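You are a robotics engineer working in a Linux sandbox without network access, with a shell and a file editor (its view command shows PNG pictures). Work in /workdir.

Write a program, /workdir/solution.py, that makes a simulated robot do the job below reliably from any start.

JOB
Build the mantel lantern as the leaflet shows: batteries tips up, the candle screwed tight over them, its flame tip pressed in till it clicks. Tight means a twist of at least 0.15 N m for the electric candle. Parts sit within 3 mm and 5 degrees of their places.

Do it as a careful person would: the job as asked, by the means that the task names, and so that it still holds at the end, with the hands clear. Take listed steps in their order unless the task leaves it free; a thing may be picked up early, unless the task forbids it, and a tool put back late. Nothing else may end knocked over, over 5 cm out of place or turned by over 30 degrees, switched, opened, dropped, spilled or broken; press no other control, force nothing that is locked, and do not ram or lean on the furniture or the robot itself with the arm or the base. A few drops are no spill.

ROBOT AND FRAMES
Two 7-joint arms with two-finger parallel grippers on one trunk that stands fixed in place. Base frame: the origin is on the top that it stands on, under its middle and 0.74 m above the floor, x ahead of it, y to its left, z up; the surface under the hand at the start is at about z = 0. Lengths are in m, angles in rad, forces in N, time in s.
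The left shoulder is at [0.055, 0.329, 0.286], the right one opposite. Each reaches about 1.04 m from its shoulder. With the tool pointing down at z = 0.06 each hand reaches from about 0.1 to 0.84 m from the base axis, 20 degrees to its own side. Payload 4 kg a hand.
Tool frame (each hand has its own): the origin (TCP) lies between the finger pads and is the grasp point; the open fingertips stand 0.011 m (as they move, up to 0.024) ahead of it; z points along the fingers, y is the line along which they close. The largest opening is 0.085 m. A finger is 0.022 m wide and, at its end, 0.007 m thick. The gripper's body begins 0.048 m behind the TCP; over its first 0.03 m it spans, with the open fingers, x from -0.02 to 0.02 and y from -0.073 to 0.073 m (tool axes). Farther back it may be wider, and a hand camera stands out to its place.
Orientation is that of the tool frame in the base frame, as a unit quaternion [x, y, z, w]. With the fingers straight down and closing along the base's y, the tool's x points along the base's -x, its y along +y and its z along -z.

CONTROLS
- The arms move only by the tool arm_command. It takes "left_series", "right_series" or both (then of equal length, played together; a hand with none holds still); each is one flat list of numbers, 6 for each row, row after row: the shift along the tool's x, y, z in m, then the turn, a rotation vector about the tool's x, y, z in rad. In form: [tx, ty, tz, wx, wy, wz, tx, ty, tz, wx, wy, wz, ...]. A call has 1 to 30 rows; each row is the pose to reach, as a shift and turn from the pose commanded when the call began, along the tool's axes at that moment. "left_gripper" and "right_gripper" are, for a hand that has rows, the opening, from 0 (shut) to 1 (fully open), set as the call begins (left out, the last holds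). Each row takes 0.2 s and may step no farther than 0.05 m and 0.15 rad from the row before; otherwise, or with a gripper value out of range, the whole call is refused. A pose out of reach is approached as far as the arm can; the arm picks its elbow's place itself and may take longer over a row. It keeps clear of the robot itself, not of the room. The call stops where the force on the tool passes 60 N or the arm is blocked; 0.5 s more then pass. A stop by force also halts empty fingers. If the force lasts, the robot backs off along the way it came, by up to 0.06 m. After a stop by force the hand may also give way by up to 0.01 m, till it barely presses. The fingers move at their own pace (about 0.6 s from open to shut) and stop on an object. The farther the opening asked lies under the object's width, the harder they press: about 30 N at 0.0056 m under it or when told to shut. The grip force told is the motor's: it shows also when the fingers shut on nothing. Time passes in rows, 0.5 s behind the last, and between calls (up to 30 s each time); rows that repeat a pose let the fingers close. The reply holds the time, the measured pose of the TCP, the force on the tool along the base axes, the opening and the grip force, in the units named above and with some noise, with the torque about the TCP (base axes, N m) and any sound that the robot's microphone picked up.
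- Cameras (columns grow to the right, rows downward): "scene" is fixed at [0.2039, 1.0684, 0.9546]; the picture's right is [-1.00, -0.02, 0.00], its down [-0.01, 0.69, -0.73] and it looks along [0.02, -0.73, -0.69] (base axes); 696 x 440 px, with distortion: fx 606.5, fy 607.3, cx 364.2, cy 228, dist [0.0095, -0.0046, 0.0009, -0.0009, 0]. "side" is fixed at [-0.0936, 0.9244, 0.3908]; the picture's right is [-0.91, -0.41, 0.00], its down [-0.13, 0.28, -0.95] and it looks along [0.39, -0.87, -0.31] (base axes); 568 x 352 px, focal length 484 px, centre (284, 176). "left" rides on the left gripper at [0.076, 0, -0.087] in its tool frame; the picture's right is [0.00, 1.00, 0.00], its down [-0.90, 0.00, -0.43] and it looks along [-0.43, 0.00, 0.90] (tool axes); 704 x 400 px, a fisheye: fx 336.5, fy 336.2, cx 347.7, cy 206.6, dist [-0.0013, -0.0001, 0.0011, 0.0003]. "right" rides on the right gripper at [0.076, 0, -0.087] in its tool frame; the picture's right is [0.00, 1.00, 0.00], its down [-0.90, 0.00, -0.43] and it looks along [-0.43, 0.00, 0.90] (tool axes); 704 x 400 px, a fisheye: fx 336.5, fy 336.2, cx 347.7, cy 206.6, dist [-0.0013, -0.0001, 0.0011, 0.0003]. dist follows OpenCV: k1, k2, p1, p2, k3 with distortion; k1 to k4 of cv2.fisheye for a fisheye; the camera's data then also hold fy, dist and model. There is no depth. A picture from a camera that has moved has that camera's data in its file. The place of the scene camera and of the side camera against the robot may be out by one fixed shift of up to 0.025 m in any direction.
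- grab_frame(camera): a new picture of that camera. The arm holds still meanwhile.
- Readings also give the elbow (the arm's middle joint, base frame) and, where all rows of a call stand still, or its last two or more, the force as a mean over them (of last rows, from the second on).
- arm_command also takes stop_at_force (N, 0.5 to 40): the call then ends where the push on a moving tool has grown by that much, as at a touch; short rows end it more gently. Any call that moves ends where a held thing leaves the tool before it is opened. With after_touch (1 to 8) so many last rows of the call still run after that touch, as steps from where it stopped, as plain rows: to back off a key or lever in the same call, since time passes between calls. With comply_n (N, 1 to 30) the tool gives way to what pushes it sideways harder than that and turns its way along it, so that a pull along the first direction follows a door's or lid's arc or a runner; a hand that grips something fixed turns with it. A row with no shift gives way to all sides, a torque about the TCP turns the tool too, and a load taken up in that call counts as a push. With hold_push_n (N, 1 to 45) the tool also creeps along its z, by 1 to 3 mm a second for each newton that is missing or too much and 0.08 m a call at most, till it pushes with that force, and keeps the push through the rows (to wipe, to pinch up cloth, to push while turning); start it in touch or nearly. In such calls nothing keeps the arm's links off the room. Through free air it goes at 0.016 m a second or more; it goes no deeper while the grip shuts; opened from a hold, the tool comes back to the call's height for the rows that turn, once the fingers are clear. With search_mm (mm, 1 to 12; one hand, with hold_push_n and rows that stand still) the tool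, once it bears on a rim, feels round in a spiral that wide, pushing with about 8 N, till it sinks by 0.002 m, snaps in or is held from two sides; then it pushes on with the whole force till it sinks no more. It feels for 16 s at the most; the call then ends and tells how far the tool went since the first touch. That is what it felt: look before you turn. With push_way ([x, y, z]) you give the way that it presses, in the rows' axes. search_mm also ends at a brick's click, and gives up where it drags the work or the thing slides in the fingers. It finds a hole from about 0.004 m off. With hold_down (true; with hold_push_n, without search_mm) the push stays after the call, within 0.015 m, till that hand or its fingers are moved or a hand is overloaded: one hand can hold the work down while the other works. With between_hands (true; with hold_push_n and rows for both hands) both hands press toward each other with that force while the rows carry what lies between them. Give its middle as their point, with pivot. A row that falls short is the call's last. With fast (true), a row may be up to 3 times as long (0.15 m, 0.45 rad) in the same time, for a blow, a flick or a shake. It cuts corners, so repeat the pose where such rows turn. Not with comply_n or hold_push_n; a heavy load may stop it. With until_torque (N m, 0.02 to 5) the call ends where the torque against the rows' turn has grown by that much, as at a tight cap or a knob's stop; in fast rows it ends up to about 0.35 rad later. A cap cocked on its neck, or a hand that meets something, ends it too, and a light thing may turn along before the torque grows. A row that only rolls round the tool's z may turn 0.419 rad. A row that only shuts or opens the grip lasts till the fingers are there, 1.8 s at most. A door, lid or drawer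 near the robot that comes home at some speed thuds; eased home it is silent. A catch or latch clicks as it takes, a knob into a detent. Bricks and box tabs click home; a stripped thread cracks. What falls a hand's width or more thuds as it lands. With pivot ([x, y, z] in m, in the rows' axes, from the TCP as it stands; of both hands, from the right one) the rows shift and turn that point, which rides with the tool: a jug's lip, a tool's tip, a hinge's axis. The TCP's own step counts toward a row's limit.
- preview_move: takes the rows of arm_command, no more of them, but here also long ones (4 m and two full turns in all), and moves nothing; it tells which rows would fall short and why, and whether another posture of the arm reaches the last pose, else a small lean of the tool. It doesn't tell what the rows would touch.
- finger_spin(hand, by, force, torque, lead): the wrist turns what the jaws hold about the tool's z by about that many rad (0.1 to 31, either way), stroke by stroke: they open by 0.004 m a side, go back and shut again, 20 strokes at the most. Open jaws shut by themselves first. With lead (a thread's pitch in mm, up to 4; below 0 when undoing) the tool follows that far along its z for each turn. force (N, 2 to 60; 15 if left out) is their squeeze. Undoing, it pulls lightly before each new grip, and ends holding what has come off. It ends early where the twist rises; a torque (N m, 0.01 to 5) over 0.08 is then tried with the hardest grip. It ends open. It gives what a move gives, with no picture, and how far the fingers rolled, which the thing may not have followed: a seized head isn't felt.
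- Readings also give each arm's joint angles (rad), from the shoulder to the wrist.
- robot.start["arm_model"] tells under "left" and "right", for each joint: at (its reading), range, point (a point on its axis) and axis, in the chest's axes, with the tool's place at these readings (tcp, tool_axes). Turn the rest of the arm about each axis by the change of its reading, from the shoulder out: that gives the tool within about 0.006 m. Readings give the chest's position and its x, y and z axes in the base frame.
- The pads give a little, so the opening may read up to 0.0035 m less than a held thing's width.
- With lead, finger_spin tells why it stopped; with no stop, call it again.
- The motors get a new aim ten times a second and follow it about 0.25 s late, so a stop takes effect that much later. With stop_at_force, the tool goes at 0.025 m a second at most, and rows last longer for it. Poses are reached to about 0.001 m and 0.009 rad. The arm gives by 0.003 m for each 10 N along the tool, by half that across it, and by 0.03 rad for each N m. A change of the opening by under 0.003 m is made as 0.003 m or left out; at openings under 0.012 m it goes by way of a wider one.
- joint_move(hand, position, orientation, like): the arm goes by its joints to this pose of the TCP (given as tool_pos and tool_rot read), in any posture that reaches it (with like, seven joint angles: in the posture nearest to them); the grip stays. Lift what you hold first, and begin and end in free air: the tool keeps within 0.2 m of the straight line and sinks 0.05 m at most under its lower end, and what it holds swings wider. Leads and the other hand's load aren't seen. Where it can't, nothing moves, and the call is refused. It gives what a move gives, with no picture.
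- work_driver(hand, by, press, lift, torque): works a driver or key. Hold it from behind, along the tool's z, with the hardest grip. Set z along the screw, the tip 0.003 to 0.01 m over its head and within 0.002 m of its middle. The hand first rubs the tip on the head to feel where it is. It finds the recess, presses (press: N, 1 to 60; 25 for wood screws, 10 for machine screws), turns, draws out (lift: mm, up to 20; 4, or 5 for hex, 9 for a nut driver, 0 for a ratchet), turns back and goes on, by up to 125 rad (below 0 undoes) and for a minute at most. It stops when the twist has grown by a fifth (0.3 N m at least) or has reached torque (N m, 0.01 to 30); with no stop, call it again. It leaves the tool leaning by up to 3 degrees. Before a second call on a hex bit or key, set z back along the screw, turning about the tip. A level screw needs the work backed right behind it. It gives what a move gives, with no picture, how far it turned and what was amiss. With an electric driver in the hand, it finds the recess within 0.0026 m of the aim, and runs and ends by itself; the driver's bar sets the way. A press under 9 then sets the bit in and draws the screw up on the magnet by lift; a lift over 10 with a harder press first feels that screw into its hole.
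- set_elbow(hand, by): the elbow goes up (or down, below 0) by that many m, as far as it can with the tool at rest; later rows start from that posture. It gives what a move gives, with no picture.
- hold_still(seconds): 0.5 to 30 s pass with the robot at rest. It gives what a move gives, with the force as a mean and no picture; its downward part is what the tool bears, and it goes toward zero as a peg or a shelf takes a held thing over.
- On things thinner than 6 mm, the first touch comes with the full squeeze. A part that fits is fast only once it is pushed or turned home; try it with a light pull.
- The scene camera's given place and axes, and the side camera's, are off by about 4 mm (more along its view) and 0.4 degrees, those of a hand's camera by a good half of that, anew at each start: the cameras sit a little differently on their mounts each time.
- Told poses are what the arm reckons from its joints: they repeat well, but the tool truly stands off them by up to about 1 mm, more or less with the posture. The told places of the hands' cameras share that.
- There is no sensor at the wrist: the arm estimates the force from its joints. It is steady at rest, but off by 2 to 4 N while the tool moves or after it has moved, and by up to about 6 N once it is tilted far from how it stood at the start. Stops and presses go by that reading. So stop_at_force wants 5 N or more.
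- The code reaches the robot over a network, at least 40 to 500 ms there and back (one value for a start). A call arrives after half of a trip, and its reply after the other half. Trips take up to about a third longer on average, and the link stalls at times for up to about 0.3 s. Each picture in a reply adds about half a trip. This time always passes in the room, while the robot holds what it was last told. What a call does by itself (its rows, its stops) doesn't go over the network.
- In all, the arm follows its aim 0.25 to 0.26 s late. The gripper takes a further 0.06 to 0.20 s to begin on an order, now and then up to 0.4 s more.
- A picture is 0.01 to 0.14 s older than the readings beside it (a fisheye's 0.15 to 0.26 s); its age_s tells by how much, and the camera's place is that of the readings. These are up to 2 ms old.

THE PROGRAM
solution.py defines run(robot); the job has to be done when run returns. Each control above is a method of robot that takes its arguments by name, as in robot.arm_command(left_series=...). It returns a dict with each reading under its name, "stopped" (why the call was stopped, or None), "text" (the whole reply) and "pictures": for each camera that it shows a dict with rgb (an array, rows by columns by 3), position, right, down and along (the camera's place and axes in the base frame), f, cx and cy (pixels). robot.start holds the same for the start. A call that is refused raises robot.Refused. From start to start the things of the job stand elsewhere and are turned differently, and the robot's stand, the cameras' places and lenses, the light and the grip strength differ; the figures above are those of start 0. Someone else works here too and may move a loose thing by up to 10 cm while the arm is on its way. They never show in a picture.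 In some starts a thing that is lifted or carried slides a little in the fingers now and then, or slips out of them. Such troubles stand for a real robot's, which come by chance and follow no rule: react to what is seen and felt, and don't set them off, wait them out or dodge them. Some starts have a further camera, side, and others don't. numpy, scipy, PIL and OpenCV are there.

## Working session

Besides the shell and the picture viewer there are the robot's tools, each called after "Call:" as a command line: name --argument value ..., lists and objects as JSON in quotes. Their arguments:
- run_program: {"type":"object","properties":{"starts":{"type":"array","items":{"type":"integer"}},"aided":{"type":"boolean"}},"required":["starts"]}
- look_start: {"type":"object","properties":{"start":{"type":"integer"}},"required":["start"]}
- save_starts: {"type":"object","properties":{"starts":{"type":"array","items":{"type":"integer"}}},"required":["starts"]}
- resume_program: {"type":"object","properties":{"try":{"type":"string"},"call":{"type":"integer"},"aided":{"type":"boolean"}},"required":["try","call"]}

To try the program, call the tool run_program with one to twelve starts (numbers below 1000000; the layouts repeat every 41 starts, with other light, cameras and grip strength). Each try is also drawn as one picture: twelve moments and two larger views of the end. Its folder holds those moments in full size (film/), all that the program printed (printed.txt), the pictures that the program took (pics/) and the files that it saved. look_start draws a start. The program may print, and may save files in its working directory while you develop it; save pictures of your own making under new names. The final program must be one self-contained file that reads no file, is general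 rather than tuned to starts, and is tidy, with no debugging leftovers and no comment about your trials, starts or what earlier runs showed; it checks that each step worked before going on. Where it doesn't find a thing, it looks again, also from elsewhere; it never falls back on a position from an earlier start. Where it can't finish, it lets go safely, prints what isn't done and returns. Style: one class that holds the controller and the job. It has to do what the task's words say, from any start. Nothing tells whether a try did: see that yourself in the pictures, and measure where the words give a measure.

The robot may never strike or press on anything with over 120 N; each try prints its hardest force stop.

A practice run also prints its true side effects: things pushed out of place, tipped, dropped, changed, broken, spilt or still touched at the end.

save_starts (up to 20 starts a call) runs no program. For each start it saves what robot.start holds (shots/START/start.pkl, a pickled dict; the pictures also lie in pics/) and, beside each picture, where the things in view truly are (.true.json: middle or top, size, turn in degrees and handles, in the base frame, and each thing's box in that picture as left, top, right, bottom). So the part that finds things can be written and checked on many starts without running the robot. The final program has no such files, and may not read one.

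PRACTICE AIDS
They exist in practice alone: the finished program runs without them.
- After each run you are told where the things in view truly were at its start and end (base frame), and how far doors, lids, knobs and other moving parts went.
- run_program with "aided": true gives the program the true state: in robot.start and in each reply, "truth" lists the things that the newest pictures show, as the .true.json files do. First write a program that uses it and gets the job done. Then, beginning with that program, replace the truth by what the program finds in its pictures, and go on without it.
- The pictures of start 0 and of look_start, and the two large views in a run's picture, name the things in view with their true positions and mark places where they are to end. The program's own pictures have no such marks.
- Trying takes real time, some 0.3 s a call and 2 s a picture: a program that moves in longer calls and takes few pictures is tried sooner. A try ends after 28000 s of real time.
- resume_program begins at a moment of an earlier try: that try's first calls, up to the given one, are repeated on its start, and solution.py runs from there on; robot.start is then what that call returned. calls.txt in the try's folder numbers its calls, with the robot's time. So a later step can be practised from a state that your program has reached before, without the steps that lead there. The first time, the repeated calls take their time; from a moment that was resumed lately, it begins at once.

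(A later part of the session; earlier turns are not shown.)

```bash
cd /workdir; cat src/30*.py; cat dev/t17.py; cat dev/t13.py
```

```text
    # ------------------------------------------------------------------ fitting parts to edges

    def things(self):
        """Every part's pose, the held ones too."""
        poses = dict(self.parts)
        for hand, load in self.held.items():
            if load:
                place, axes = self.pose(hand)
                poses[load[0]] = place + axes @ load[1], axes @ load[2]
        return poses

    def contour(self, view, name, base, axis):
        """Points and tangents of the edges that a part shows in a view."""
        corners, edges = SECTION[kind_of(name)]
        eye, spokes = self.camera(view)[0], np.array(across(axis))
        ring = level(np.arange(40) * math.pi / 20)[:, :2] @ spokes
        points = [base + radius * ring + height * axis for radius, height in corners[list(edges)]]
        tangents = [np.cross(axis, ring)] * len(edges)
        out, over = spokes @ (eye - base), axis @ (eye - base)
        for (r0, z0), (r1, z1) in zip(corners, corners[1:]):
            grazing = (r0 + (over - z0) * (r1 - r0) / (z1 - z0)) / np.linalg.norm(out) if z1 - z0 > 0.002 else 1
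            for sign in (-1, 1) if abs(grazing) < 0.98 else ():
                spoke = level(math.atan2(out[1], out[0]) + sign * math.acos(grazing))[:2] @ spokes
                ends = base + r0 * spoke + z0 * axis, base + r1 * spoke + z1 * axis
                points.append(np.linspace(*ends, 5 + int(350 * (z1 - z0)))[1:-1])
                tangents.append(np.tile(unit(ends[1] - ends[0]), (len(points[-1]), 1)))
        points, tangents = np.vstack(points), np.vstack(tangents)
        shown = self.unhidden(view, name, base, axis, points)
        return points[shown], tangents[shown]

    def unhidden(self, view, name, base, axis, points):
        """Which of a part's points neither it, another part nor the robot hides."""
        steps = np.r_[np.geomspace(0.001, 0.02, 14), np.arange(0.024, 0.16, 0.004)]
        rays = points[:, None] + unit(self.camera(view)[0] - points)[:, None] * steps[:, None]
        height = (rays - base) @ axis
        radius = np.linalg.norm(rays - base - height[..., None] * axis, axis=2) + 0.0002
        corners, inside = SECTION[kind_of(name)][0], np.zeros(height.shape, bool)
        for (r0, z0), (r1, z1) in zip(corners, np.roll(corners, -1, 0)):
            if z0 != z1:
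                inside ^= ((z0 > height) != (z1 > height)) & (radius < r0 + (height - z0) * (r1 - r0) / (z1 - z0))
        for other, pose in self.things().items():
            if other != name and (kind_of(other) != "foot" or name != "chimney"):
                for solid in SOLID[kind_of(other)]:
                    inside[:, 5:] |= self.cylinder_distance(rays[:, 5:], *pose, *solid) < 0.0005
        shown = ~inside.any(1) & self.pixels(view, points)[1]
        if kind_of(name) == "battery" and name in self.in_hands():       # a bore's rim would pass for its edge
            away = points - self.camera(view)[0]
            behind = points + away * (BORE_TOP - points[:, 2:]) / away[:, 2:]
            for battery in STEPS[:2]:
                shown &= np.abs(np.linalg.norm((behind - self.seat_of(battery))[:, :2], axis=1) - BORE_RADIUS) > 0.0015
        return shown

    def normals(self, view, points, tangents, mount=None):
        """Where edge points lie in a picture, and the ways square to the edge there."""
        spots = self.project(view, points, mount)
        return spots, unit(self.project(view, points + 1e-4 * tangents, mount) - spots)[..., ::-1] * [1, -1]

    @staticmethod
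    def sample(image, spots):
        return cv2.remap(image, spots.astype(np.float32), None, cv2.INTER_CUBIC, borderMode=cv2.BORDER_REPLICATE)

    def strength(self, view, points, tangents, width=1.0):
        """From 0 to 1, how strong an edge the picture has at each of these points (rows of them)."""
        spots, normals = self.normals(view, points, tangents)
        ahead, behind = (np.sqrt(255 * np.abs(self.sample(view["image"], spots + k * normals))) for k in (width, -width))
        step = np.linalg.norm(ahead - behind, axis=-1)
        return step / (step + 14 * width ** 0.5)

    def nearest_edges(self, view, spots, normals, reach):
        """How far along each normal the strongest edge within reach lies, and its weight."""
        steps = np.arange(-reach - 1, reach + 1.01, 0.5)
        line = spots[:, None] + normals[:, None] * steps[:, None]
        colours = sum(self.sample(view["image"], line + k * (normals[:, ::-1] * [1, -1])[:, None]) for k in (-1, 0, 1)) / 3
        colours *= 8 / np.sqrt(np.abs(colours).mean((1, 2), keepdims=True) + 4)
        slope = np.linalg.norm(colours[:, 2:] - colours[:, :-2], axis=-1)
        top = slope[:, 1:-1].argmax(1) + 1
        before, peak, after = (slope[np.arange(len(slope)), top + k] for k in (-1, 0, 1))
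        weight = ramp(peak, 2, 25) * (peak >= np.maximum(before, after))
        return steps[top + 1] + 0.25 * (before - after) / np.minimum(before - 2 * peak + after, -1e-6) * (weight > 0), weight

    @staticmethod
    def displaced(name, pose, twist):
        """A part's pose after a shift and a turn about its middle."""
        half = LENGTH[kind_of(name)] / 2
        axis = turned(twist[..., 3:]) @ pose[1]
        return pose[0] + half * (pose[1] - axis) + twist[..., :3], axis

    def blue_cover(self, views, bases, axes):
        """For each pose of a battery: how much of its blue body the views show blue, less what they show otherwise."""
        aside, height = (a.reshape(-1, 1) for a in np.meshgrid(np.linspace(-0.92, 0.92, 9), np.linspace(0.0007, 0.0325, 22)))
        covers = []
        for view in views:
            side = unit(np.cross(axes, self.camera(view)[0] - bases))[:, None]
            front = np.sqrt(1 - aside ** 2) * np.cross(side, axes[:, None])
            index, shown = self.pixels(view, bases[:, None] + height * axes[:, None] + 0.0068 * (aside * side + front))
            covers.append((view["blue"][index] * shown).mean(1))
        return np.mean(covers, axis=0)

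    def scan_blue(self, name, pose, views, modes):
        """The amounts of the modes that lay a battery on the most blue, roughly."""
        best = np.zeros(len(modes))
        for spread in (1.5, 0.6, 0.25, 0.1):
            amounts = best + spread * self.random.normal(size=(600, len(modes)))
            amounts[0] = best
            bases, axes = self.displaced(name, pose, amounts @ modes)
            best = amounts[(self.blue_cover(views, bases, axes) - 0.004 * (amounts ** 2).sum(1)).argmax()]
        return best

    def scan(self, name, pose, views, modes, tries=700):
        """The amounts of the modes (rows of shift and turn) that lay a part's contour best on edges, roughly."""
        best, middle = np.zeros(len(modes)), middle_of(name, pose)
        for spread, width in ((1.0, 2.5), (0.5, 2.0), (0.2, 1.5)):
            amounts = best + spread * self.random.normal(size=(tries, len(modes))) * self.random.random((tries, 1)) ** 0.3 * 1.4
            amounts[0] = best
            twists, now = amounts @ modes, best @ modes
            turns = (Rotation.from_rotvec(twists[:, 3:]) * Rotation.from_rotvec(-now[3:])).as_matrix().transpose(0, 2, 1)
            strengths = [np.zeros((tries, 1))]
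            for view in views:
                points, tangents = self.contour(view, name, *self.displaced(name, pose, now))
                if len(points):
                    moved = (points - middle - now[:3]) @ turns + (middle + twists[:, :3])[:, None]
                    strengths.append(self.strength(view, moved, tangents @ turns, width) * self.pixels(view, moved)[1])
            best = amounts[(np.hstack(strengths).mean(1) - 0.004 * (amounts ** 2).sum(1)).argmax()]
        return best

    def fit(self, items, views, scan=(), calibrate=False):
        """Fits parts (name, pose, modes) to the views' edges, and if asked their camera's mount too.

        Each view may be off by a shift of its own.  Gives each part's pose and the strength of its edges."""
        hand, ends = views[0]["hand"], np.cumsum([0] + [len(modes) for _, _, modes in items] + [6] + [3] * len(views))
        shares = [slice(*pair) for pair in zip(ends, ends[1:])]
        of_parts, of_mount, of_views = shares[:len(items)], shares[len(items)], shares[len(items) + 1:]
        mount, mount_spread = self.mount[hand].copy(), calibrate * np.array([0.003] * 3 + [0.005] * 3)
        view_spread = [0.0001 if calibrate else 0.001 if view["hand"] in self.calibrated else 0.003 for view in views]
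        view_spread = np.array(view_spread) * (len(views) > 1)
        amounts = np.zeros(ends[-1])
        for (name, pose, modes), own in zip(items, of_parts):
            if name in scan:
                amounts[own] = self.scan(name, pose, views, modes)
        for reach in (6, 4, 3, 2, 1.5, 1.5, 1)[0 if calibrate else 2:]:
            rows, misses, weights = [np.zeros((0, len(amounts)))], [[]], [[]]
            strengths = [[np.zeros(1)] for _ in items]
            for (i, (name, pose, modes)), (k, view) in itertools.product(enumerate(items), enumerate(views)):
                base, axis = self.displaced(name, pose, amounts[of_parts[i]] @ modes)
                points, tangents = self.contour(view, name, base + view_spread[k] * amounts[of_views[k]], axis)
                if len(points) < 8:
                    continue
                spots, normals = self.normals(view, points, tangents)
                gain = 1e4 * np.stack([((self.project(view, points + 1e-4 * way) - spots) * normals).sum(1)
                                       for way in np.eye(3)], 1)
                eye, axes = self.camera(view)
                row = np.zeros((len(points), len(amounts)))
                row[:, of_parts[i]] = np.hstack([gain, np.cross(points - middle_of(name, (base, axis)), gain)]) @ modes.T
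                row[:, of_mount] = -np.hstack([gain @ axes, np.cross(points - eye, gain) @ axes]) * mount_spread
                row[:, of_views[k]] = gain * view_spread[k]
                miss, weight = self.nearest_edges(view, spots, normals, reach)
                rows, misses, weights = rows + [row], misses + [miss], weights + [weight]
                strengths[i].append(self.strength(view, points[None], tangents[None])[0])
            rows, misses, weights = np.vstack(rows), np.concatenate(misses), np.concatenate(weights)
            change = np.zeros(len(amounts))
            for _ in range(6):
                weighted = rows.T * (2 * weights / (1 + ((misses - rows @ change) / max(0.4, reach / 3)) ** 2))
                change = np.linalg.solve(weighted @ rows + np.eye(len(amounts)), weighted @ misses - amounts)
            amounts += change
            self.mount[hand] = mount + mount_spread * amounts[of_mount]
        return [(self.displaced(name, pose, amounts[own] @ modes), np.concatenate(strength).mean())
                for (name, pose, modes), own, strength in zip(items, of_parts, strengths)]

    def resting(self, name, pose, shift):
        """What to fit for a part that stands or lies: it keeps about the height that the table or the lantern gives it."""
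        kind, (base, axis) = kind_of(name), pose
        lying = abs(axis[2]) < 0.7
        height = SECTION[kind][0][:, 0].max() if lying else LENGTH[kind] * (axis[2] < 0)
        modes = np.diag([shift, shift, 0.0004 if kind == "foot" else 0.0001, 0, 0, 0.15])[[0, 1, 2, 5][:3 + lying]]
        return name, (pose if base[2] > height + 0.01 else (np.r_[base[:2], height], axis)), modes

    def best_views(self, views, name, pose):
        """Of each hand, the two nearest views that show most of a part."""
        points = pose[0] + np.linspace(0, LENGTH[kind_of(name)], 5)[:, None] * pose[1]
        rated = sorted((np.linalg.norm(view["eye"] - points[2]) + 2 * (1 - self.pixels(view, points)[1].mean()), k)
                       for k, view in enumerate(views))
        ranked = [views[k] for rating, k in rated if rating < 1.7]
        return [view for k, view in enumerate(ranked) if sum(nearer["hand"] == view["hand"] for nearer in ranked[:k]) < 2]

    def candle_reversed(self, views, base, axis):
        """Whether the views show the candle's open end where its top, with the dark socket, is thought to be."""
        ring, vote = level(np.arange(12) * math.pi / 6)[:, :2] @ np.array(across(axis)), 0.0
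        for view, (end, sign) in itertools.product(views, ((base, -1), (base + LENGTH["candle"] * axis, 1))):
            way = self.camera(view)[0] - end
            facing = sign * unit(way) @ axis
            if facing > 0.2 and self.pixels(view, end + 0.012 * ring)[1].all():
                socket, face, rim = (self.sample(view["light"], self.project(view, end + radius * ring)[None])[0]
                                     for radius in (0.0025, 0.0115, 0.0207))
                closed = np.percentile(face, 20) - socket.min() + np.median(face) - np.median(rim) + 0.1
                vote += sign * np.clip(closed, -0.5, 0.5) * facing / (way @ way)
        return vote < 0

    def refit(self, name, pose, views, shift, may_turn=True):
        """A resting part's pose fitted near an assumed one, and how sure that is; None if it is not there."""
        chosen = self.best_views(views, name, pose)
        if not chosen:
            return None
        pose, strength = self.fit([self.resting(name, pose, shift)], chosen, [name])[0]
        likeness = max(self.likeness(shown, name, pose) for shown in (views, chosen[:1]))
        self.note("refit", name, pose, strength, likeness)
        if may_turn and name not in self.seated and (self.candle_reversed(views, *pose) if name == "candle" else likeness < 0.5 and pose[1][2] < 0.7):
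            other = self.refit(name, end_for_end(name, pose), views, 0.003, False)
            if name == "candle" or other and other[1] > 1.1 * strength * likeness:
                return other
        built_in = pose[0][2] > 0.015 and pose[1][2] > 0.7         # other parts then spoil its colours
        there = strength > 0.35 and likeness > 0.5 or strength > 0.5 and (likeness > 0.15 or built_in)
        return (pose, strength * likeness) if there else None

    def locate(self, name, views, centre, span, step, least=0.0):
        """The pose of a part within a square of the table, if at least that sure; or None."""
        kind, results = kind_of(name), []
        half = LENGTH[kind] / 2
        others = [middle_of(other, pose) for other, pose in self.parts.items()
                  if other != name and other not in self.missing and (kind != "foot" or other not in self.seated)]
        found = [(score, base, axis) for score, base, axis in self.candidates(views, kind, centre, span, step)
                 if all(np.linalg.norm((base + half * axis - middle)[:2]) > 0.013 for middle in others)]
        for score, base, axis in found[:4]:
            nearest = self.best_views(views, name, (base, axis))[:1]
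            if score > max(0.4, 0.8 * found[0][0]) and nearest:
                if step > 0.002 and not axis[2] and kind in ("flame", "battery"):
                    finer = self.candidates(nearest, kind, base + half * axis, 0.012, 0.0015)
                    _, base, axis = next(item for item in finer if not item[2][2])
                fitted = self.refit(name, (base, axis), views, max(step, 0.003))
                if fitted and fitted[1] > least:
                    results.append((score * fitted[1], fitted[0]))
        return max(results, key=lambda item: item[0])[1] if results else None
from mock import *
from solution import *
for ks in ([7,8,9,10,11],[12,13,14,15,16],[17,18,19,20,21],[22,23,24,25,26]):
    V=[]
    for k in ks: b,v=replay('027_start48',k); V.append(v)
    print(b.parts['foot'][0],b.mount['left'])
    for v in V:
        p,s=b.fit([b.resting('foot',b.parts['foot'],.005)],[v],['foot'])[0]; print('  ',p[0],round(s,2),v['tool'][1][:,0].round(2))
from mock import *
from solution import *
import copy
V=[]
for k in range(54,59): b,v=replay('025_start28',k); V.append(v)
b.find_bores(V); print(np.degrees(b.bore_angle),b.parts['battery 1']); ang=b.bore_angle; p1=b.parts['battery 1']
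V=[]
for k in (66,67): b,v=replay('025_start28',k); V.append(v)
b.bore_angle=ang; b.parts['battery 1']=p1; b.parts['battery 2']=b.seat_of('battery 2'),UP
q=list(V); b.look=lambda h:q.pop(0)
try: print(b.inspect('right','battery 2'))
except Setback as s: print(s)
for dz in np.arange(0,.032,.003):
    r=b.fit([('battery 2',(b.seat_of('battery 2')+dz*UP,UP),np.diag([.001,.001,.002,.02,.02,0])[:5])],V)[0]; print(round(dz,3),r[0][0]-b.seat_of('battery 2'),r[0][1],round(r[1],3))
bases=b.seat_of('battery 2')+np.arange(0,.03,.003)[:,None]*UP
for v in V: print('cover',b.blue_cover([v],bases,0*bases+UP).round(2))
ims=[]
for v in V:
    P=b.seat_of('battery 2')+.045*UP; c=b.project(v,P); n=int(.08/np.linalg.norm(v['eye']-P)*336); s=330/n
    for im in (v['image'][...,::-1]*1.2,np.dstack([128+127*v['blue']*v['clear']]*3)):
        im=cv2.resize(cv2.getRectSubPix(np.ascontiguousarray(np.clip(im,0,255).astype(np.uint8)),(n,n),tuple(map(float,c))),(330,330),interpolation=cv2.INTER_CUBIC)
        for q in b.project(v,b.contour(v,'battery 2',bases[6],UP)[0]): cv2.circle(im,tuple(np.round((q-c)*s+165-.5).astype(int)),1,(0,255,0),-1)
        ims.append(im)
cv2.imwrite('v/a.png',np.hstack(ims))
```

```bash
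cd /workdir; cat src/00*.py src/10*.py
```

```text
"""Builds the mantel lantern: two batteries, candle, flame tip, chimney and roof onto the foot.

Every part is a body of revolution.  Its pose is (base, axis): the middle of its lower end and the
way from there to its upper end.  Lengths are in m, angles in rad, all in the robot's base frame.
"""
import contextlib
import itertools
import math

import cv2
import numpy as np
from scipy.spatial import cKDTree
from scipy.spatial.transform import Rotation

HANDS = ("left", "right")
UP = np.array([0.0, 0.0, 1.0])
FULL_OPEN = 0.085
PLAY = 0.012                                       # how much wider than a part the fingers go round it
CAMERA_AT = np.array([0.076, 0.0, -0.087])         # in the tool frame
CAMERA_AXES = Rotation.from_euler("YZ", [-0.446, math.pi / 2]).as_matrix()
STEPS = ["battery 1", "battery 2", "candle", "flame", "chimney", "roof"]
TABLE_MIDDLE, TABLE_SPAN = (0.42, 0.0), 0.62       # the square that the arms can reach

# Each part's section (radius, height along its axis), and the corners of it that show as edges.
SECTION = {kind: (np.array(corners) / 1000, edges) for kind, (corners, edges) in {
    "foot": ([(0, 0), (56, 0), (56, 9.5), (35.8, 18), (35.8, 28), (33.3, 28), (30.4, 25), (30.4, 18), (18, 18),
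              (18, 46), (17.05, 48.6), (0, 48.6)], (1, 2, 3, 4, 5, 8, 10)),
    "battery": ([(0, 0), (6.8, 0), (6.8, 33.2), (6.8, 47), (0, 47)], (1, 2, 3)),
    "candle": ([(0, 50), (18.5, 50), (18.5, 0), (22.9, 0), (22.8, 75.5), (4.1, 74.3), (4, 65), (0, 65)], (2, 3, 4, 5)),
    "flame": ([(0, 0), (3.8, 0), (3.8, 12), (6.8, 12), (7.2, 20), (6.5, 28), (4, 37), (0.5, 45), (0, 45)], (1, 3)),
    "chimney": ([(26, 0), (29.3, 0), (29.3, 135), (26, 135)], (1, 2, 3)),
    "roof": ([(0, 0), (25, 0), (25, 8), (36, 8), (36, 10.7), (5, 30), (5, 33), (10.8, 33), (10.8, 47.3),
              (0, 47.3)], (4, 7, 8)),
}.items()}
LENGTH = {"foot": 0.05, "battery": 0.05, "candle": 0.076, "flame": 0.045, "chimney": 0.135, "roof": 0.05}
# Cylinders (radius, from, to along the axis) that stand for each part as an obstacle.
SOLID = {
    "foot": [(0.056, 0, 0.012), (0.047, 0, 0.017), (0.036, 0, 0.028), (0.018, 0, 0.05)],
    "battery": [(0.007, 0, 0.05)],
    "candle": [(0.023, 0, 0.076)],
    "flame": [(0.004, 0, 0.045), (0.007, 0.012, 0.034)],
    "chimney": [(0.0295, 0, 0.135)],
    "roof": [(0.025, 0, 0.025), (0.036, 0.008, 0.018), (0.011, 0, 0.05)],
}
# How each part is gripped: its width, the pinch's height on it, the fingertips' reach past the pinch, the best lean.
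GRIP = {"battery": (0.014, 0.041, 0.006, 0.0), "candle": (0.046, 0.052, 0.012, 0.9), "flame": (0.0143, 0.023, 0.006, 1.45),
        "chimney": (0.0586, 0.114, 0.012, 0.0), "roof": (0.022, 0.042, 0.011, 0.0)}
# Heights of each part's lower end: above all that it goes over, where its fit begins, and in its seat.
SEAT = {"battery": (0.075, 0.0495, 0.02), "candle": (0.078, 0.0495, 0.024), "flame": (0.104, 0.096, 0.0845),
        "chimney": (0.142, 0.028, 0.02), "roof": (0.165, 0.155, 0.146)}
PROUD = {"battery": 0.022, "flame": 0.008, "roof": 0.006}      # how high these may stand and still be pressed home
BELOW = {"battery": "foot", "candle": "foot", "flame": "candle", "chimney": "foot", "roof": "chimney"}
TIGHT, SCREWED_DOWN = 0.27, 0.02                   # the candle's twist in N m, and its height then
BORE_OFFSET, BORE_RADIUS, BORE_TOP = 0.0086, 0.0073, 0.0488
# Colours, told against the table's wood; "free" is space through which some view sees that wood.
FREE, WOOD, DARK, HOLE, PALE, CREAM, BLUE, ORANGE, BRASS, DULL = range(10)
# What each part looks like: a colour with the rings (radius, height) that have it.
LOOKS = {
    "foot": [(DARK, [(0.048, 0.012)]), (DULL, [(0.016, 0.047)]), (WOOD, [(0.07, 0)]), (DARK, [(0.033, 0.026)])],
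    "battery": [(BLUE, [(0, 0.008), (0, 0.022)]), (PALE, [(0, 0.045)]), (FREE, [(0.018, 0.012), (0.018, 0.04)])],
    "candle": [(CREAM, [(0.021, 0.005), (0.021, 0.038), (0.021, 0.071)]), (FREE, [(0.04, 0.01), (0.04, 0.066)]),
               (FREE, [(0.021, -0.009), (0.021, 0.085)])],
    "flame": [(ORANGE, [(0, 0.018), (0, 0.026), (0, 0.033)]), (PALE, [(0, 0.005)]), (FREE, [(0.015, 0.022)])],
    "chimney": [(DULL, [(0.024, 0.015)]), (DULL, [(0.024, 0.07)]), (DULL, [(0.026, 0.13)]),
                (FREE, [(0.042, 0.01), (0.042, 0.07), (0.042, 0.13)]), (FREE, [(0.025, 0.15)])],
    "roof": [(DARK, [(0.028, 0.015)]), (BRASS, [(0.005, 0.045)]), (WOOD, [(0.05, 0)])],
}


class Setback(Exception):
    """A step did not go as planned and has to be tried anew."""


def unit(v):
    v = np.asarray(v, float)
    return v / (np.linalg.norm(v, axis=-1, keepdims=True) + 1e-12)


def level(angle):
    """The level direction at this angle from the base's x."""
    return np.stack([np.cos(angle), np.sin(angle), 0 * np.asarray(angle)], -1)


def turned(vector):
    return Rotation.from_rotvec(vector).as_matrix()


def ramp(value, none, full):
    return np.clip((value - none) / (full - none), 0, 1)


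def kind_of(name):
    return name.split()[0]


def middle_of(name, pose):
    return pose[0] + pose[1] * LENGTH[kind_of(name)] / 2


def end_for_end(name, pose):
    return pose[0] + pose[1] * LENGTH[kind_of(name)], -pose[1]


def width_of(load):
    """How wide a held part is between the fingers; it may be pinched end to end."""
    kind = kind_of(load[0])
    return LENGTH[kind] if abs(load[2][1]) > 0.7 else GRIP[kind][0]


def other_than(hand):
    return HANDS[hand == "left"]


def across(axis):
    """Two directions square to the axis and to each other."""
    first = unit(np.cross(axis, UP) if abs(axis[2]) < 0.9 else np.cross([0, 1.0, 0], axis))
    return first, np.cross(axis, first)


def hand_axes(axis, side, lean):
    """Tool axes that point down a part's axis, with the camera to one side, leaning away from it."""
    sin, cos = np.sin(lean)[..., None], np.cos(lean)[..., None]
    x, z = cos * side + sin * axis, sin * side - cos * axis
    return np.stack([x, np.cross(z, x), z], -1)


class LanternBuilder:
    def __init__(self, robot):
        self.robot = robot
        self.state = dict(robot.start)
        self.random = np.random.default_rng(0)
        self.arms = {hand: self.read_arm(hand) for hand in HANDS}
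        self.mount = {hand: np.zeros(6) for hand in HANDS}   # how each hand camera sits off its told place
        self.calibrated = set()
        self.rays, self.wood = {}, {}
        self.parts = {}                                      # name -> (base, axis) of what is not in a hand
        self.seated = []                                     # the parts that are built in
        self.missing = {}                                    # name -> where to look for it first
        self.bore_angle, self.bores_known = 0.0, False
        self.block, self.block_shifted = None, False         # the parts block's place and angle
        self.restless = 0.0                                  # how far plans vary after a setback
        self.held = {hand: None for hand in HANDS}           # (name, base, axis) in the tool frame
        self.room = {"unseen": self.convex([UP, -level(0.0)], [0.27, -0.12]),      # guesses till the first look
                     "ahead": self.convex([-level(0.0)], [-0.7]),
                     "left": self.convex([[0, -1, 0]], [-0.48]), "right": self.convex([[0, 1, 0]], [-0.48])}

    # ------------------------------------------------------------------ controls

    def note(self, *words):
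        np.set_printoptions(suppress=True, linewidth=200)
        print(f"[{self.state['time']:.0f}]", *(np.round(np.hstack(w), 4) if isinstance(w, (tuple, np.ndarray)) else round(float(w), 4) if isinstance(w, (float, np.floating)) else w for w in words), file=open("log.txt", "a"))

    def dump(self, view):
        import pickle
        self.views = getattr(self, "views", 0) + 1
        keep = {k: getattr(self, k) for k in ("mount", "calibrated", "parts", "held", "seated", "room", "bore_angle", "bores_known", "missing", "wood")}
        keep["state"] = {k: v for k, v in self.state.items() if k != "pictures"}
        keep["hand"] = view["hand"]
        pickle.dump(keep, open(f"view_{self.views:03d}.pkl", "wb"))
        self.note("view", self.views, view["hand"])

    def send(self, control, **arguments):
        reply = getattr(self.robot, control)(**arguments)
        self.state.update(reply)
        if reply.get("heard") or reply.get("stopped") and "force on the tool changed" not in reply["stopped"]:
            self.note("!!", control, reply.get("heard"), reply.get("stopped"))
        return reply

    def pose(self, hand):
        return (np.array(self.state[hand + "_tool_pos"]),
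                Rotation.from_quat(self.state[hand + "_tool_rot"]).as_matrix())

    def joints(self, hand):
        return np.array(self.state[hand + "_joint angles"])

    def opening(self, hand):
        return self.state[hand + "_grip_width"]

    def in_hands(self):
        return [load[0] for load in self.held.values() if load]

    def move(self, hand, place=None, axes=None, opening=None, step=0.03, rest=0, **options):
        """One straight move of the tool; gives the reply."""
        here, now = self.pose(hand)
        shift = np.zeros(3) if place is None else now.T @ (place - here)
        turn = np.zeros(3) if axes is None else Rotation.from_matrix(now.T @ axes).as_rotvec()
        count = math.ceil(max(np.linalg.norm(shift) / step, np.linalg.norm(turn) / 0.14, 1))
        count = min(count, 30 - rest)
        shares = np.minimum(np.arange(1, count + rest + 1) / count, 1)
        options[hand + "_series"] = np.outer(shares, np.r_[shift, turn]).ravel().tolist()
        if opening is not None:
            options[hand + "_gripper"] = float(np.clip(opening / FULL_OPEN, 0, 1))
        reply = self.send("arm_command", **options)
        self.check_hold(hand)
        return reply

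    def reach(self, hand, place, axes=None, within=0.002, **options):
        """A straight move through free air, corrected till the tool is there."""
        for _ in range(4):
            reply = self.move(hand, place, axes, **options)
            miss = np.linalg.norm(self.pose(hand)[0] - place)
            if reply["stopped"] or miss > 0.012:
                raise Setback(f"the {hand} hand did not get to its pose")
            if miss < within:
                break

    def check_hold(self, hand):
        if self.held[hand] and self.opening(hand) < width_of(self.held[hand]) - 0.007:
            name, self.held[hand] = self.held[hand][0], None
            self.missing[name] = self.pose(hand)[0]
            raise Setback(f"the {name} slipped out of the fingers")

    # ------------------------------------------------------------------ kinematics

    def read_arm(self, hand):
        """The arm's joint axes in the base frame, and a stock of postures to start searches from."""
        model = self.state["arm_model"][hand]
        chest, origin = np.array(self.state["chest axes"]).T, np.array(self.state["chest position"])
        arm = {"at": np.array(model["at"]), "range": np.array(model["range"]).T,
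               "point": np.array(model["point"]) @ chest.T + origin, "axis": unit(np.array(model["axis"]) @ chest.T),
               "tcp": chest @ model["tcp"] + origin,
               "axes": Rotation.from_matrix(chest @ np.array(model["tool_axes"]).T).as_matrix()}
        stock = self.random.uniform([-2.4, -0.4, -1.0, 0.1, -2.9, -2, -3], [2.4, 1.8, 1.0, 2.5, 2.9, 2, 3], (200000, 7))
        place, axes = self.forward(arm, stock)[:2]
        useful = (axes[:, 2, 2] < 0.3) & (place[:, 2] > -0.05) & (place[:, 2] < 0.55) & (place[:, 0] > -0.15)
        arm["stock"], arm["index"] = stock[useful], cKDTree(self.pose_key(place[useful], axes[useful]))
        return arm

    @staticmethod
    def pose_key(place, axes):
        return np.hstack([place - 0.31 * axes[:, :, 2], 0.25 * axes[:, :, 2], 0.12 * axes[:, :, 0]])

    @staticmethod
    def forward(arm, postures):
        """Tool place, tool axes, joint points and joint axes for rows of joint angles."""
        turn, shift = np.tile(np.eye(3), (len(postures), 1, 1)), np.zeros((len(postures), 3))
        points, axes = [], []
        for point, axis, angle in zip(arm["point"], arm["axis"], (postures - arm["at"]).T[:, :, None, None]):
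            points.append(turn @ point + shift)
            axes.append(turn @ axis)
            cross = np.cross(np.eye(3), axis)
            turn = turn @ (np.eye(3) + np.sin(angle) * cross + (1 - np.cos(angle)) * (cross @ cross))
            shift = points[-1] - turn @ point
        return turn @ arm["tcp"] + shift, turn @ arm["axes"], np.stack(points, 1), np.stack(axes, 1)

    def inverse(self, hand, place, axes, postures, rounds=24, relax=True):
        """Postures near the given ones that reach the poses, and whether they do."""
        arm = self.arms[hand]
        low, high = arm["range"]
        postures = np.array(postures, float)
        for left in range(rounds, -1, -1):
            tcp, now, points, ways = self.forward(arm, postures)
            error = np.hstack([place - tcp, 0.3 * Rotation.from_matrix(axes @ now.transpose(0, 2, 1)).as_rotvec()])
            if not left:
                return postures, np.linalg.norm(error, axis=1) < 0.002
            wish = np.zeros_like(postures)
            if relax and left > 5:
                wish = -0.5 * ((2 * postures - low - high) / (high - low)) ** 7
                wish[:, 2] -= 0.25 * postures[:, 2]
            gain = np.concatenate([np.cross(ways, tcp[:, None] - points), 0.3 * ways], 2)
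            jacobian = gain.transpose(0, 2, 1)
            need = error[..., None] - jacobian @ wish[..., None]
            change = wish + (gain @ np.linalg.solve(jacobian @ gain + 3e-4 * np.eye(6), need))[..., 0]
            change /= np.maximum(1, np.abs(change).max(1, keepdims=True) / 0.5)
            postures = np.clip(postures + change, low + 0.06, high - 0.06)

    def strain(self, hand, postures):
        """A cost for joints near their ends, a straight wrist and an elbow swung far out."""
        low, high = self.arms[hand]["range"]
        margin = np.minimum(postures - low, high - postures)
        return (12 * (np.maximum(0, 0.45 - margin) ** 2).sum(1) + 8 * np.maximum(0, 0.35 - np.abs(postures[:, 5])) ** 2
                + 0.15 * postures[:, 2] ** 2 + 0.02 * postures[:, 4] ** 2)

    # ------------------------------------------------------------------ clearance

    @staticmethod
    def convex(normals, offsets):
        return np.array(normals, float), np.array(offsets, float)

    @staticmethod
    def finger_reach(opening):
        """How far the fingertips stand ahead of the TCP."""
        return 0.024 - 0.057 * (1 - math.sqrt(1 - ((opening / 2 - 0.006) / 0.057) ** 2))

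    def hand_balls(self, opening, load=None):
        """Balls (x, y, z, radius) in the tool frame that stand for the hand and for what it holds."""
        tip, half = self.finger_reach(opening), opening / 2
        finger = [(x, half + 0.0035, tip - 0.003, 0.004) for x in (-0.0075, 0, 0.0075)]
        finger += [(x, half + 0.004, tip - 0.012, 0.005) for x in (-0.0065, 0.0065)]
        finger += [(x, half + 0.0065, tip - 0.023, 0.0075) for x in (-0.005, 0.005)]
        finger += [(0, half + 0.011, tip - 0.036, 0.013), (0, half + 0.014, tip - 0.053, 0.019),
                   (0, 0.03 + 0.27 * opening, -0.062, 0.023), (0, 0.04, -0.09, 0.025), (0.052, 0.024, -0.172, 0.032)]
        balls = finger + [(x, -y, z, r) for x, y, z, r in finger]
        balls += [(0, 0, -0.085, 0.04), (0, 0, -0.12, 0.043), (0.078, 0, -0.097, 0.028), (0.05, 0, -0.125, 0.025)]
        balls += [(0, 0, z, 0.05) for z in (-0.16, -0.2, -0.24, -0.275, -0.31)]
        if load:
            name, base, axis = load
            for radius, low, high in SOLID[kind_of(name)]:
                inset = min(radius * 0.6, (high - low) / 2)
                balls += [(*(base + axis * s), radius) for s in np.linspace(low + inset, high - inset, 3)]
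        return np.array(balls)

    @staticmethod
    def link_balls(points):
        """Balls along the upper arm and the forearm."""
        centres = [points[:, a] + share * (points[:, b] - points[:, a])
                   for a, b, shares in ((1, 3, (0.5, 0.62, 0.74, 0.86, 1)), (3, 5, (0.2, 0.4, 0.6, 0.8))) for share in shares]
        return np.stack(centres, 1), np.array([0.055] * 4 + [0.078] + [0.055] * 4)

    def body_balls(self, hand, postures, opening, load=None):
        place, axes, points, _ = self.forward(self.arms[hand], postures)
        balls = self.hand_balls(opening, load)
        centres, radii = self.link_balls(points)
        return (np.concatenate([place[:, None] + balls[:, :3] @ axes.transpose(0, 2, 1), centres], 1),
                np.r_[balls[:, 3], radii])

    @staticmethod
    def cylinder_distance(points, base, axis, radius, low, high):
        along = (points - base) @ axis
        out = np.sqrt(np.maximum(((points - base) ** 2).sum(-1) - along ** 2, 0)) - radius
        over = np.maximum(low - along, along - high)
        return np.hypot(np.maximum(out, 0), np.maximum(over, 0)) + np.minimum(np.maximum(out, over), 0)

    def robot_cylinders(self):
        """The two arms' stands and the post between them."""
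        return ([(self.arms[hand]["point"][1] * [1, 1, 0], UP, 0.057, 0, 0.33) for hand in HANDS]
                + [(np.array([0, y, 0.106]), level(0.0), 0.014, -0.115, 0.071) for y in (-0.017, 0, 0.017)]
                + [(np.zeros(3), UP, 0.049, 0, 0.09), (0.1 * UP, unit([-0.25, 0, 1]), 0.03, 0, 0.9)])

    def gaps(self, centres, radii, ignore=()):
        """Each ball's distance from the room, the parts and the robot's fixed members (not from the top)."""
        gap = np.full(centres.shape[:-1], 1.0)
        for name, (normals, offsets) in self.room.items():
            if name not in ignore:
                gap = np.minimum(gap, (centres @ normals.T - offsets).max(-1))
        for name, (base, axis) in self.parts.items():
            for solid in SOLID[kind_of(name)] if name not in ignore else ():
                gap = np.minimum(gap, self.cylinder_distance(centres, base, axis, *solid))
        for cylinder in self.robot_cylinders():
            gap = np.minimum(gap, self.cylinder_distance(centres, *cylinder) - 0.004)
        return gap - radii

    @staticmethod
    def ball_gaps(centres, radii, others, sizes):
        others, sizes = others[sizes > 0.012], sizes[sizes > 0.012]
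        square = (centres ** 2).sum(-1, keepdims=True) - 2 * centres @ others.T + (others ** 2).sum(-1)
        return (np.sqrt(np.maximum(square, 0)) - sizes).min(-1) - radii

    def clearance(self, hand, postures, opening, load=None, ignore=(), alone=False):
        """The least gap of each posture; bulky members need more room than the fingers."""
        centres, radii = self.body_balls(hand, postures, opening, load)
        height = centres[..., 2] - radii
        gap = np.minimum(self.gaps(centres, radii, ignore), np.where(radii < 0.008, 8 * (height + 0.002), height))
        if not alone:
            other = other_than(hand)
            far, sizes = self.body_balls(other, self.joints(other)[None], self.opening(other), self.held[other])
            gap = np.minimum(gap, self.ball_gaps(centres, radii, far[0], sizes) - 0.015)
        return (gap - np.where(radii > 0.045, 0.012, 0)).min(1)

    # ------------------------------------------------------------------ paths

    def postures_for(self, hand, place, axes, seeds=6):
        """Several postures for each pose: their pose numbers and the postures."""
        arm = self.arms[hand]
        near = arm["index"].query(self.pose_key(place, axes), seeds)[1]
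        number = np.repeat(np.arange(len(place)), seeds)
        postures, good = self.inverse(hand, place[number], axes[number], arm["stock"][near.ravel()])
        good &= np.abs(postures[:, 2]) < 1.7
        return number[good], postures[good]

    @staticmethod
    def sampled(corners, spacing=0.05):
        """Postures along a path that is straight in the joints between its corners."""
        pieces = [np.linspace(a, b, 2 + int(np.abs((b - a) * [1, 1, 0.7, 0.8, 0.5, 0.5, 0.25]).max() / spacing))
                  for a, b in zip(corners, corners[1:])]
        return np.vstack(pieces)

    def trial_paths(self, hand, start, goal):
        """Corners of paths to try: straight, over raised ends, and by way of chance postures and places."""
        arm, ends = self.arms[hand], np.array([start, goal])
        (low, high), (place, axes) = arm["range"], self.forward(arm, ends)[:2]
        raised = [self.inverse(hand, place + rise * UP, axes, ends, 10, False)[0] for rise in (0.05, 0.1, 0.17, 0.25)]
        paths = [[start, goal]]
        for first, last in raised:
            paths += [[start, first, goal], [start, last, goal], [start, first, last, goal]]
        shares = self.random.random((50, 1))
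        seeds = start + shares * (goal - start)
        aims = place[0] + shares * (place[1] - place[0]) + self.random.uniform((-0.05, -0.15, 0), (0.3, 0.15, 0.25), (50, 3))
        vias = self.inverse(hand, aims, self.forward(arm, seeds)[1], seeds, 12)[0]
        for k in range(150):
            first, last = raised[self.random.integers(4)] if self.random.random() < 0.6 else ends
            via = first + (last - first) * np.clip(self.random.normal(0.5, 0.45, 7), -0.1, 1.1)
            via = vias[k] if k < len(vias) else via + self.random.normal(0, 0.25, 7) * self.random.random()
            paths.append([start, first, np.clip(via, low + 0.1, high - 0.1), last, goal])
        return paths

    def find_path(self, hand, start, goal, opening, load=None):
        """Corners of a short and low path clear of everything, or None."""
        arm, ends = self.arms[hand], np.array([start, goal])
        at_ends, place = self.clearance(hand, ends, opening, load) - 0.003, self.forward(arm, ends)[0]
        if at_ends[1] < min(0, self.clearance(hand, ends, opening, load, alone=True)[1]) - 0.004:
            return None
        for margin in (0.022, 0.015, 0.008, 0.008):
            ranked = []
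            for path in self.trial_paths(hand, start, goal):
                postures = self.sampled(path)
                tcp = self.forward(arm, postures)[0]
                length = np.linalg.norm(np.diff(tcp, axis=0), axis=1).sum() + 0.05 * np.abs(np.diff(postures, axis=0)).sum()
                ranked.append((length + 0.02 * len(path) + (3 if load else 0.5) * tcp[:, 2].max(), path, postures, tcp))
            for _, path, postures, tcp in sorted(ranked, key=lambda item: item[0]):
                need = (at_ends + 12 * margin * np.linalg.norm(tcp[:, None] - place, axis=2)).min(1).clip(None, margin)
                if all((self.clearance(hand, postures[k::4], opening, load) >= need[k::4]).all()
                       for k in (2, 0, 1, 3) if len(postures) > k):
                    return path
        return None

    def travel(self, hand, goal):
        """Takes the arm to a posture by a clear path; tells whether there was one."""
        path = self.find_path(hand, self.joints(hand), goal, self.opening(hand), self.held[hand]) or []
        for start, end in zip(path, path[1:]):
            if np.abs(end - start).max() > 0.01:
                self.hop(hand, start, end)
        return bool(path)

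    def hop(self, hand, start, end, splits=3):
        """One piece of a path; it is halved where it bends much or is refused."""
        place, axes = self.forward(self.arms[hand], np.linspace(start, end, 9))[:2]
        bend = np.linalg.norm(place - np.linspace(place[0], place[-1], 9), axis=1).max()
        if not splits or (bend < 0.12 and place[:, 2].min() > place[[0, -1], 2].min() - 0.03):
            try:
                reply = self.send("joint_move", hand=hand, position=place[-1].tolist(), like=end.tolist(),
                                  orientation=Rotation.from_matrix(axes[-1]).as_quat().tolist())
                self.check_hold(hand)
                if reply["stopped"]:
                    raise Setback(f"the {hand} arm was stopped on its way")
                return
            except self.robot.Refused as refusal:
                self.note("refused", hand, splits, start, end, place[0], place[-1], str(refusal))
                if not splits:
                    return self.reach(hand, place[-1], axes[-1], within=0.01)
        self.hop(hand, start, (start + end) / 2, splits - 1)
        self.hop(hand, (start + end) / 2, end, splits - 1)
```

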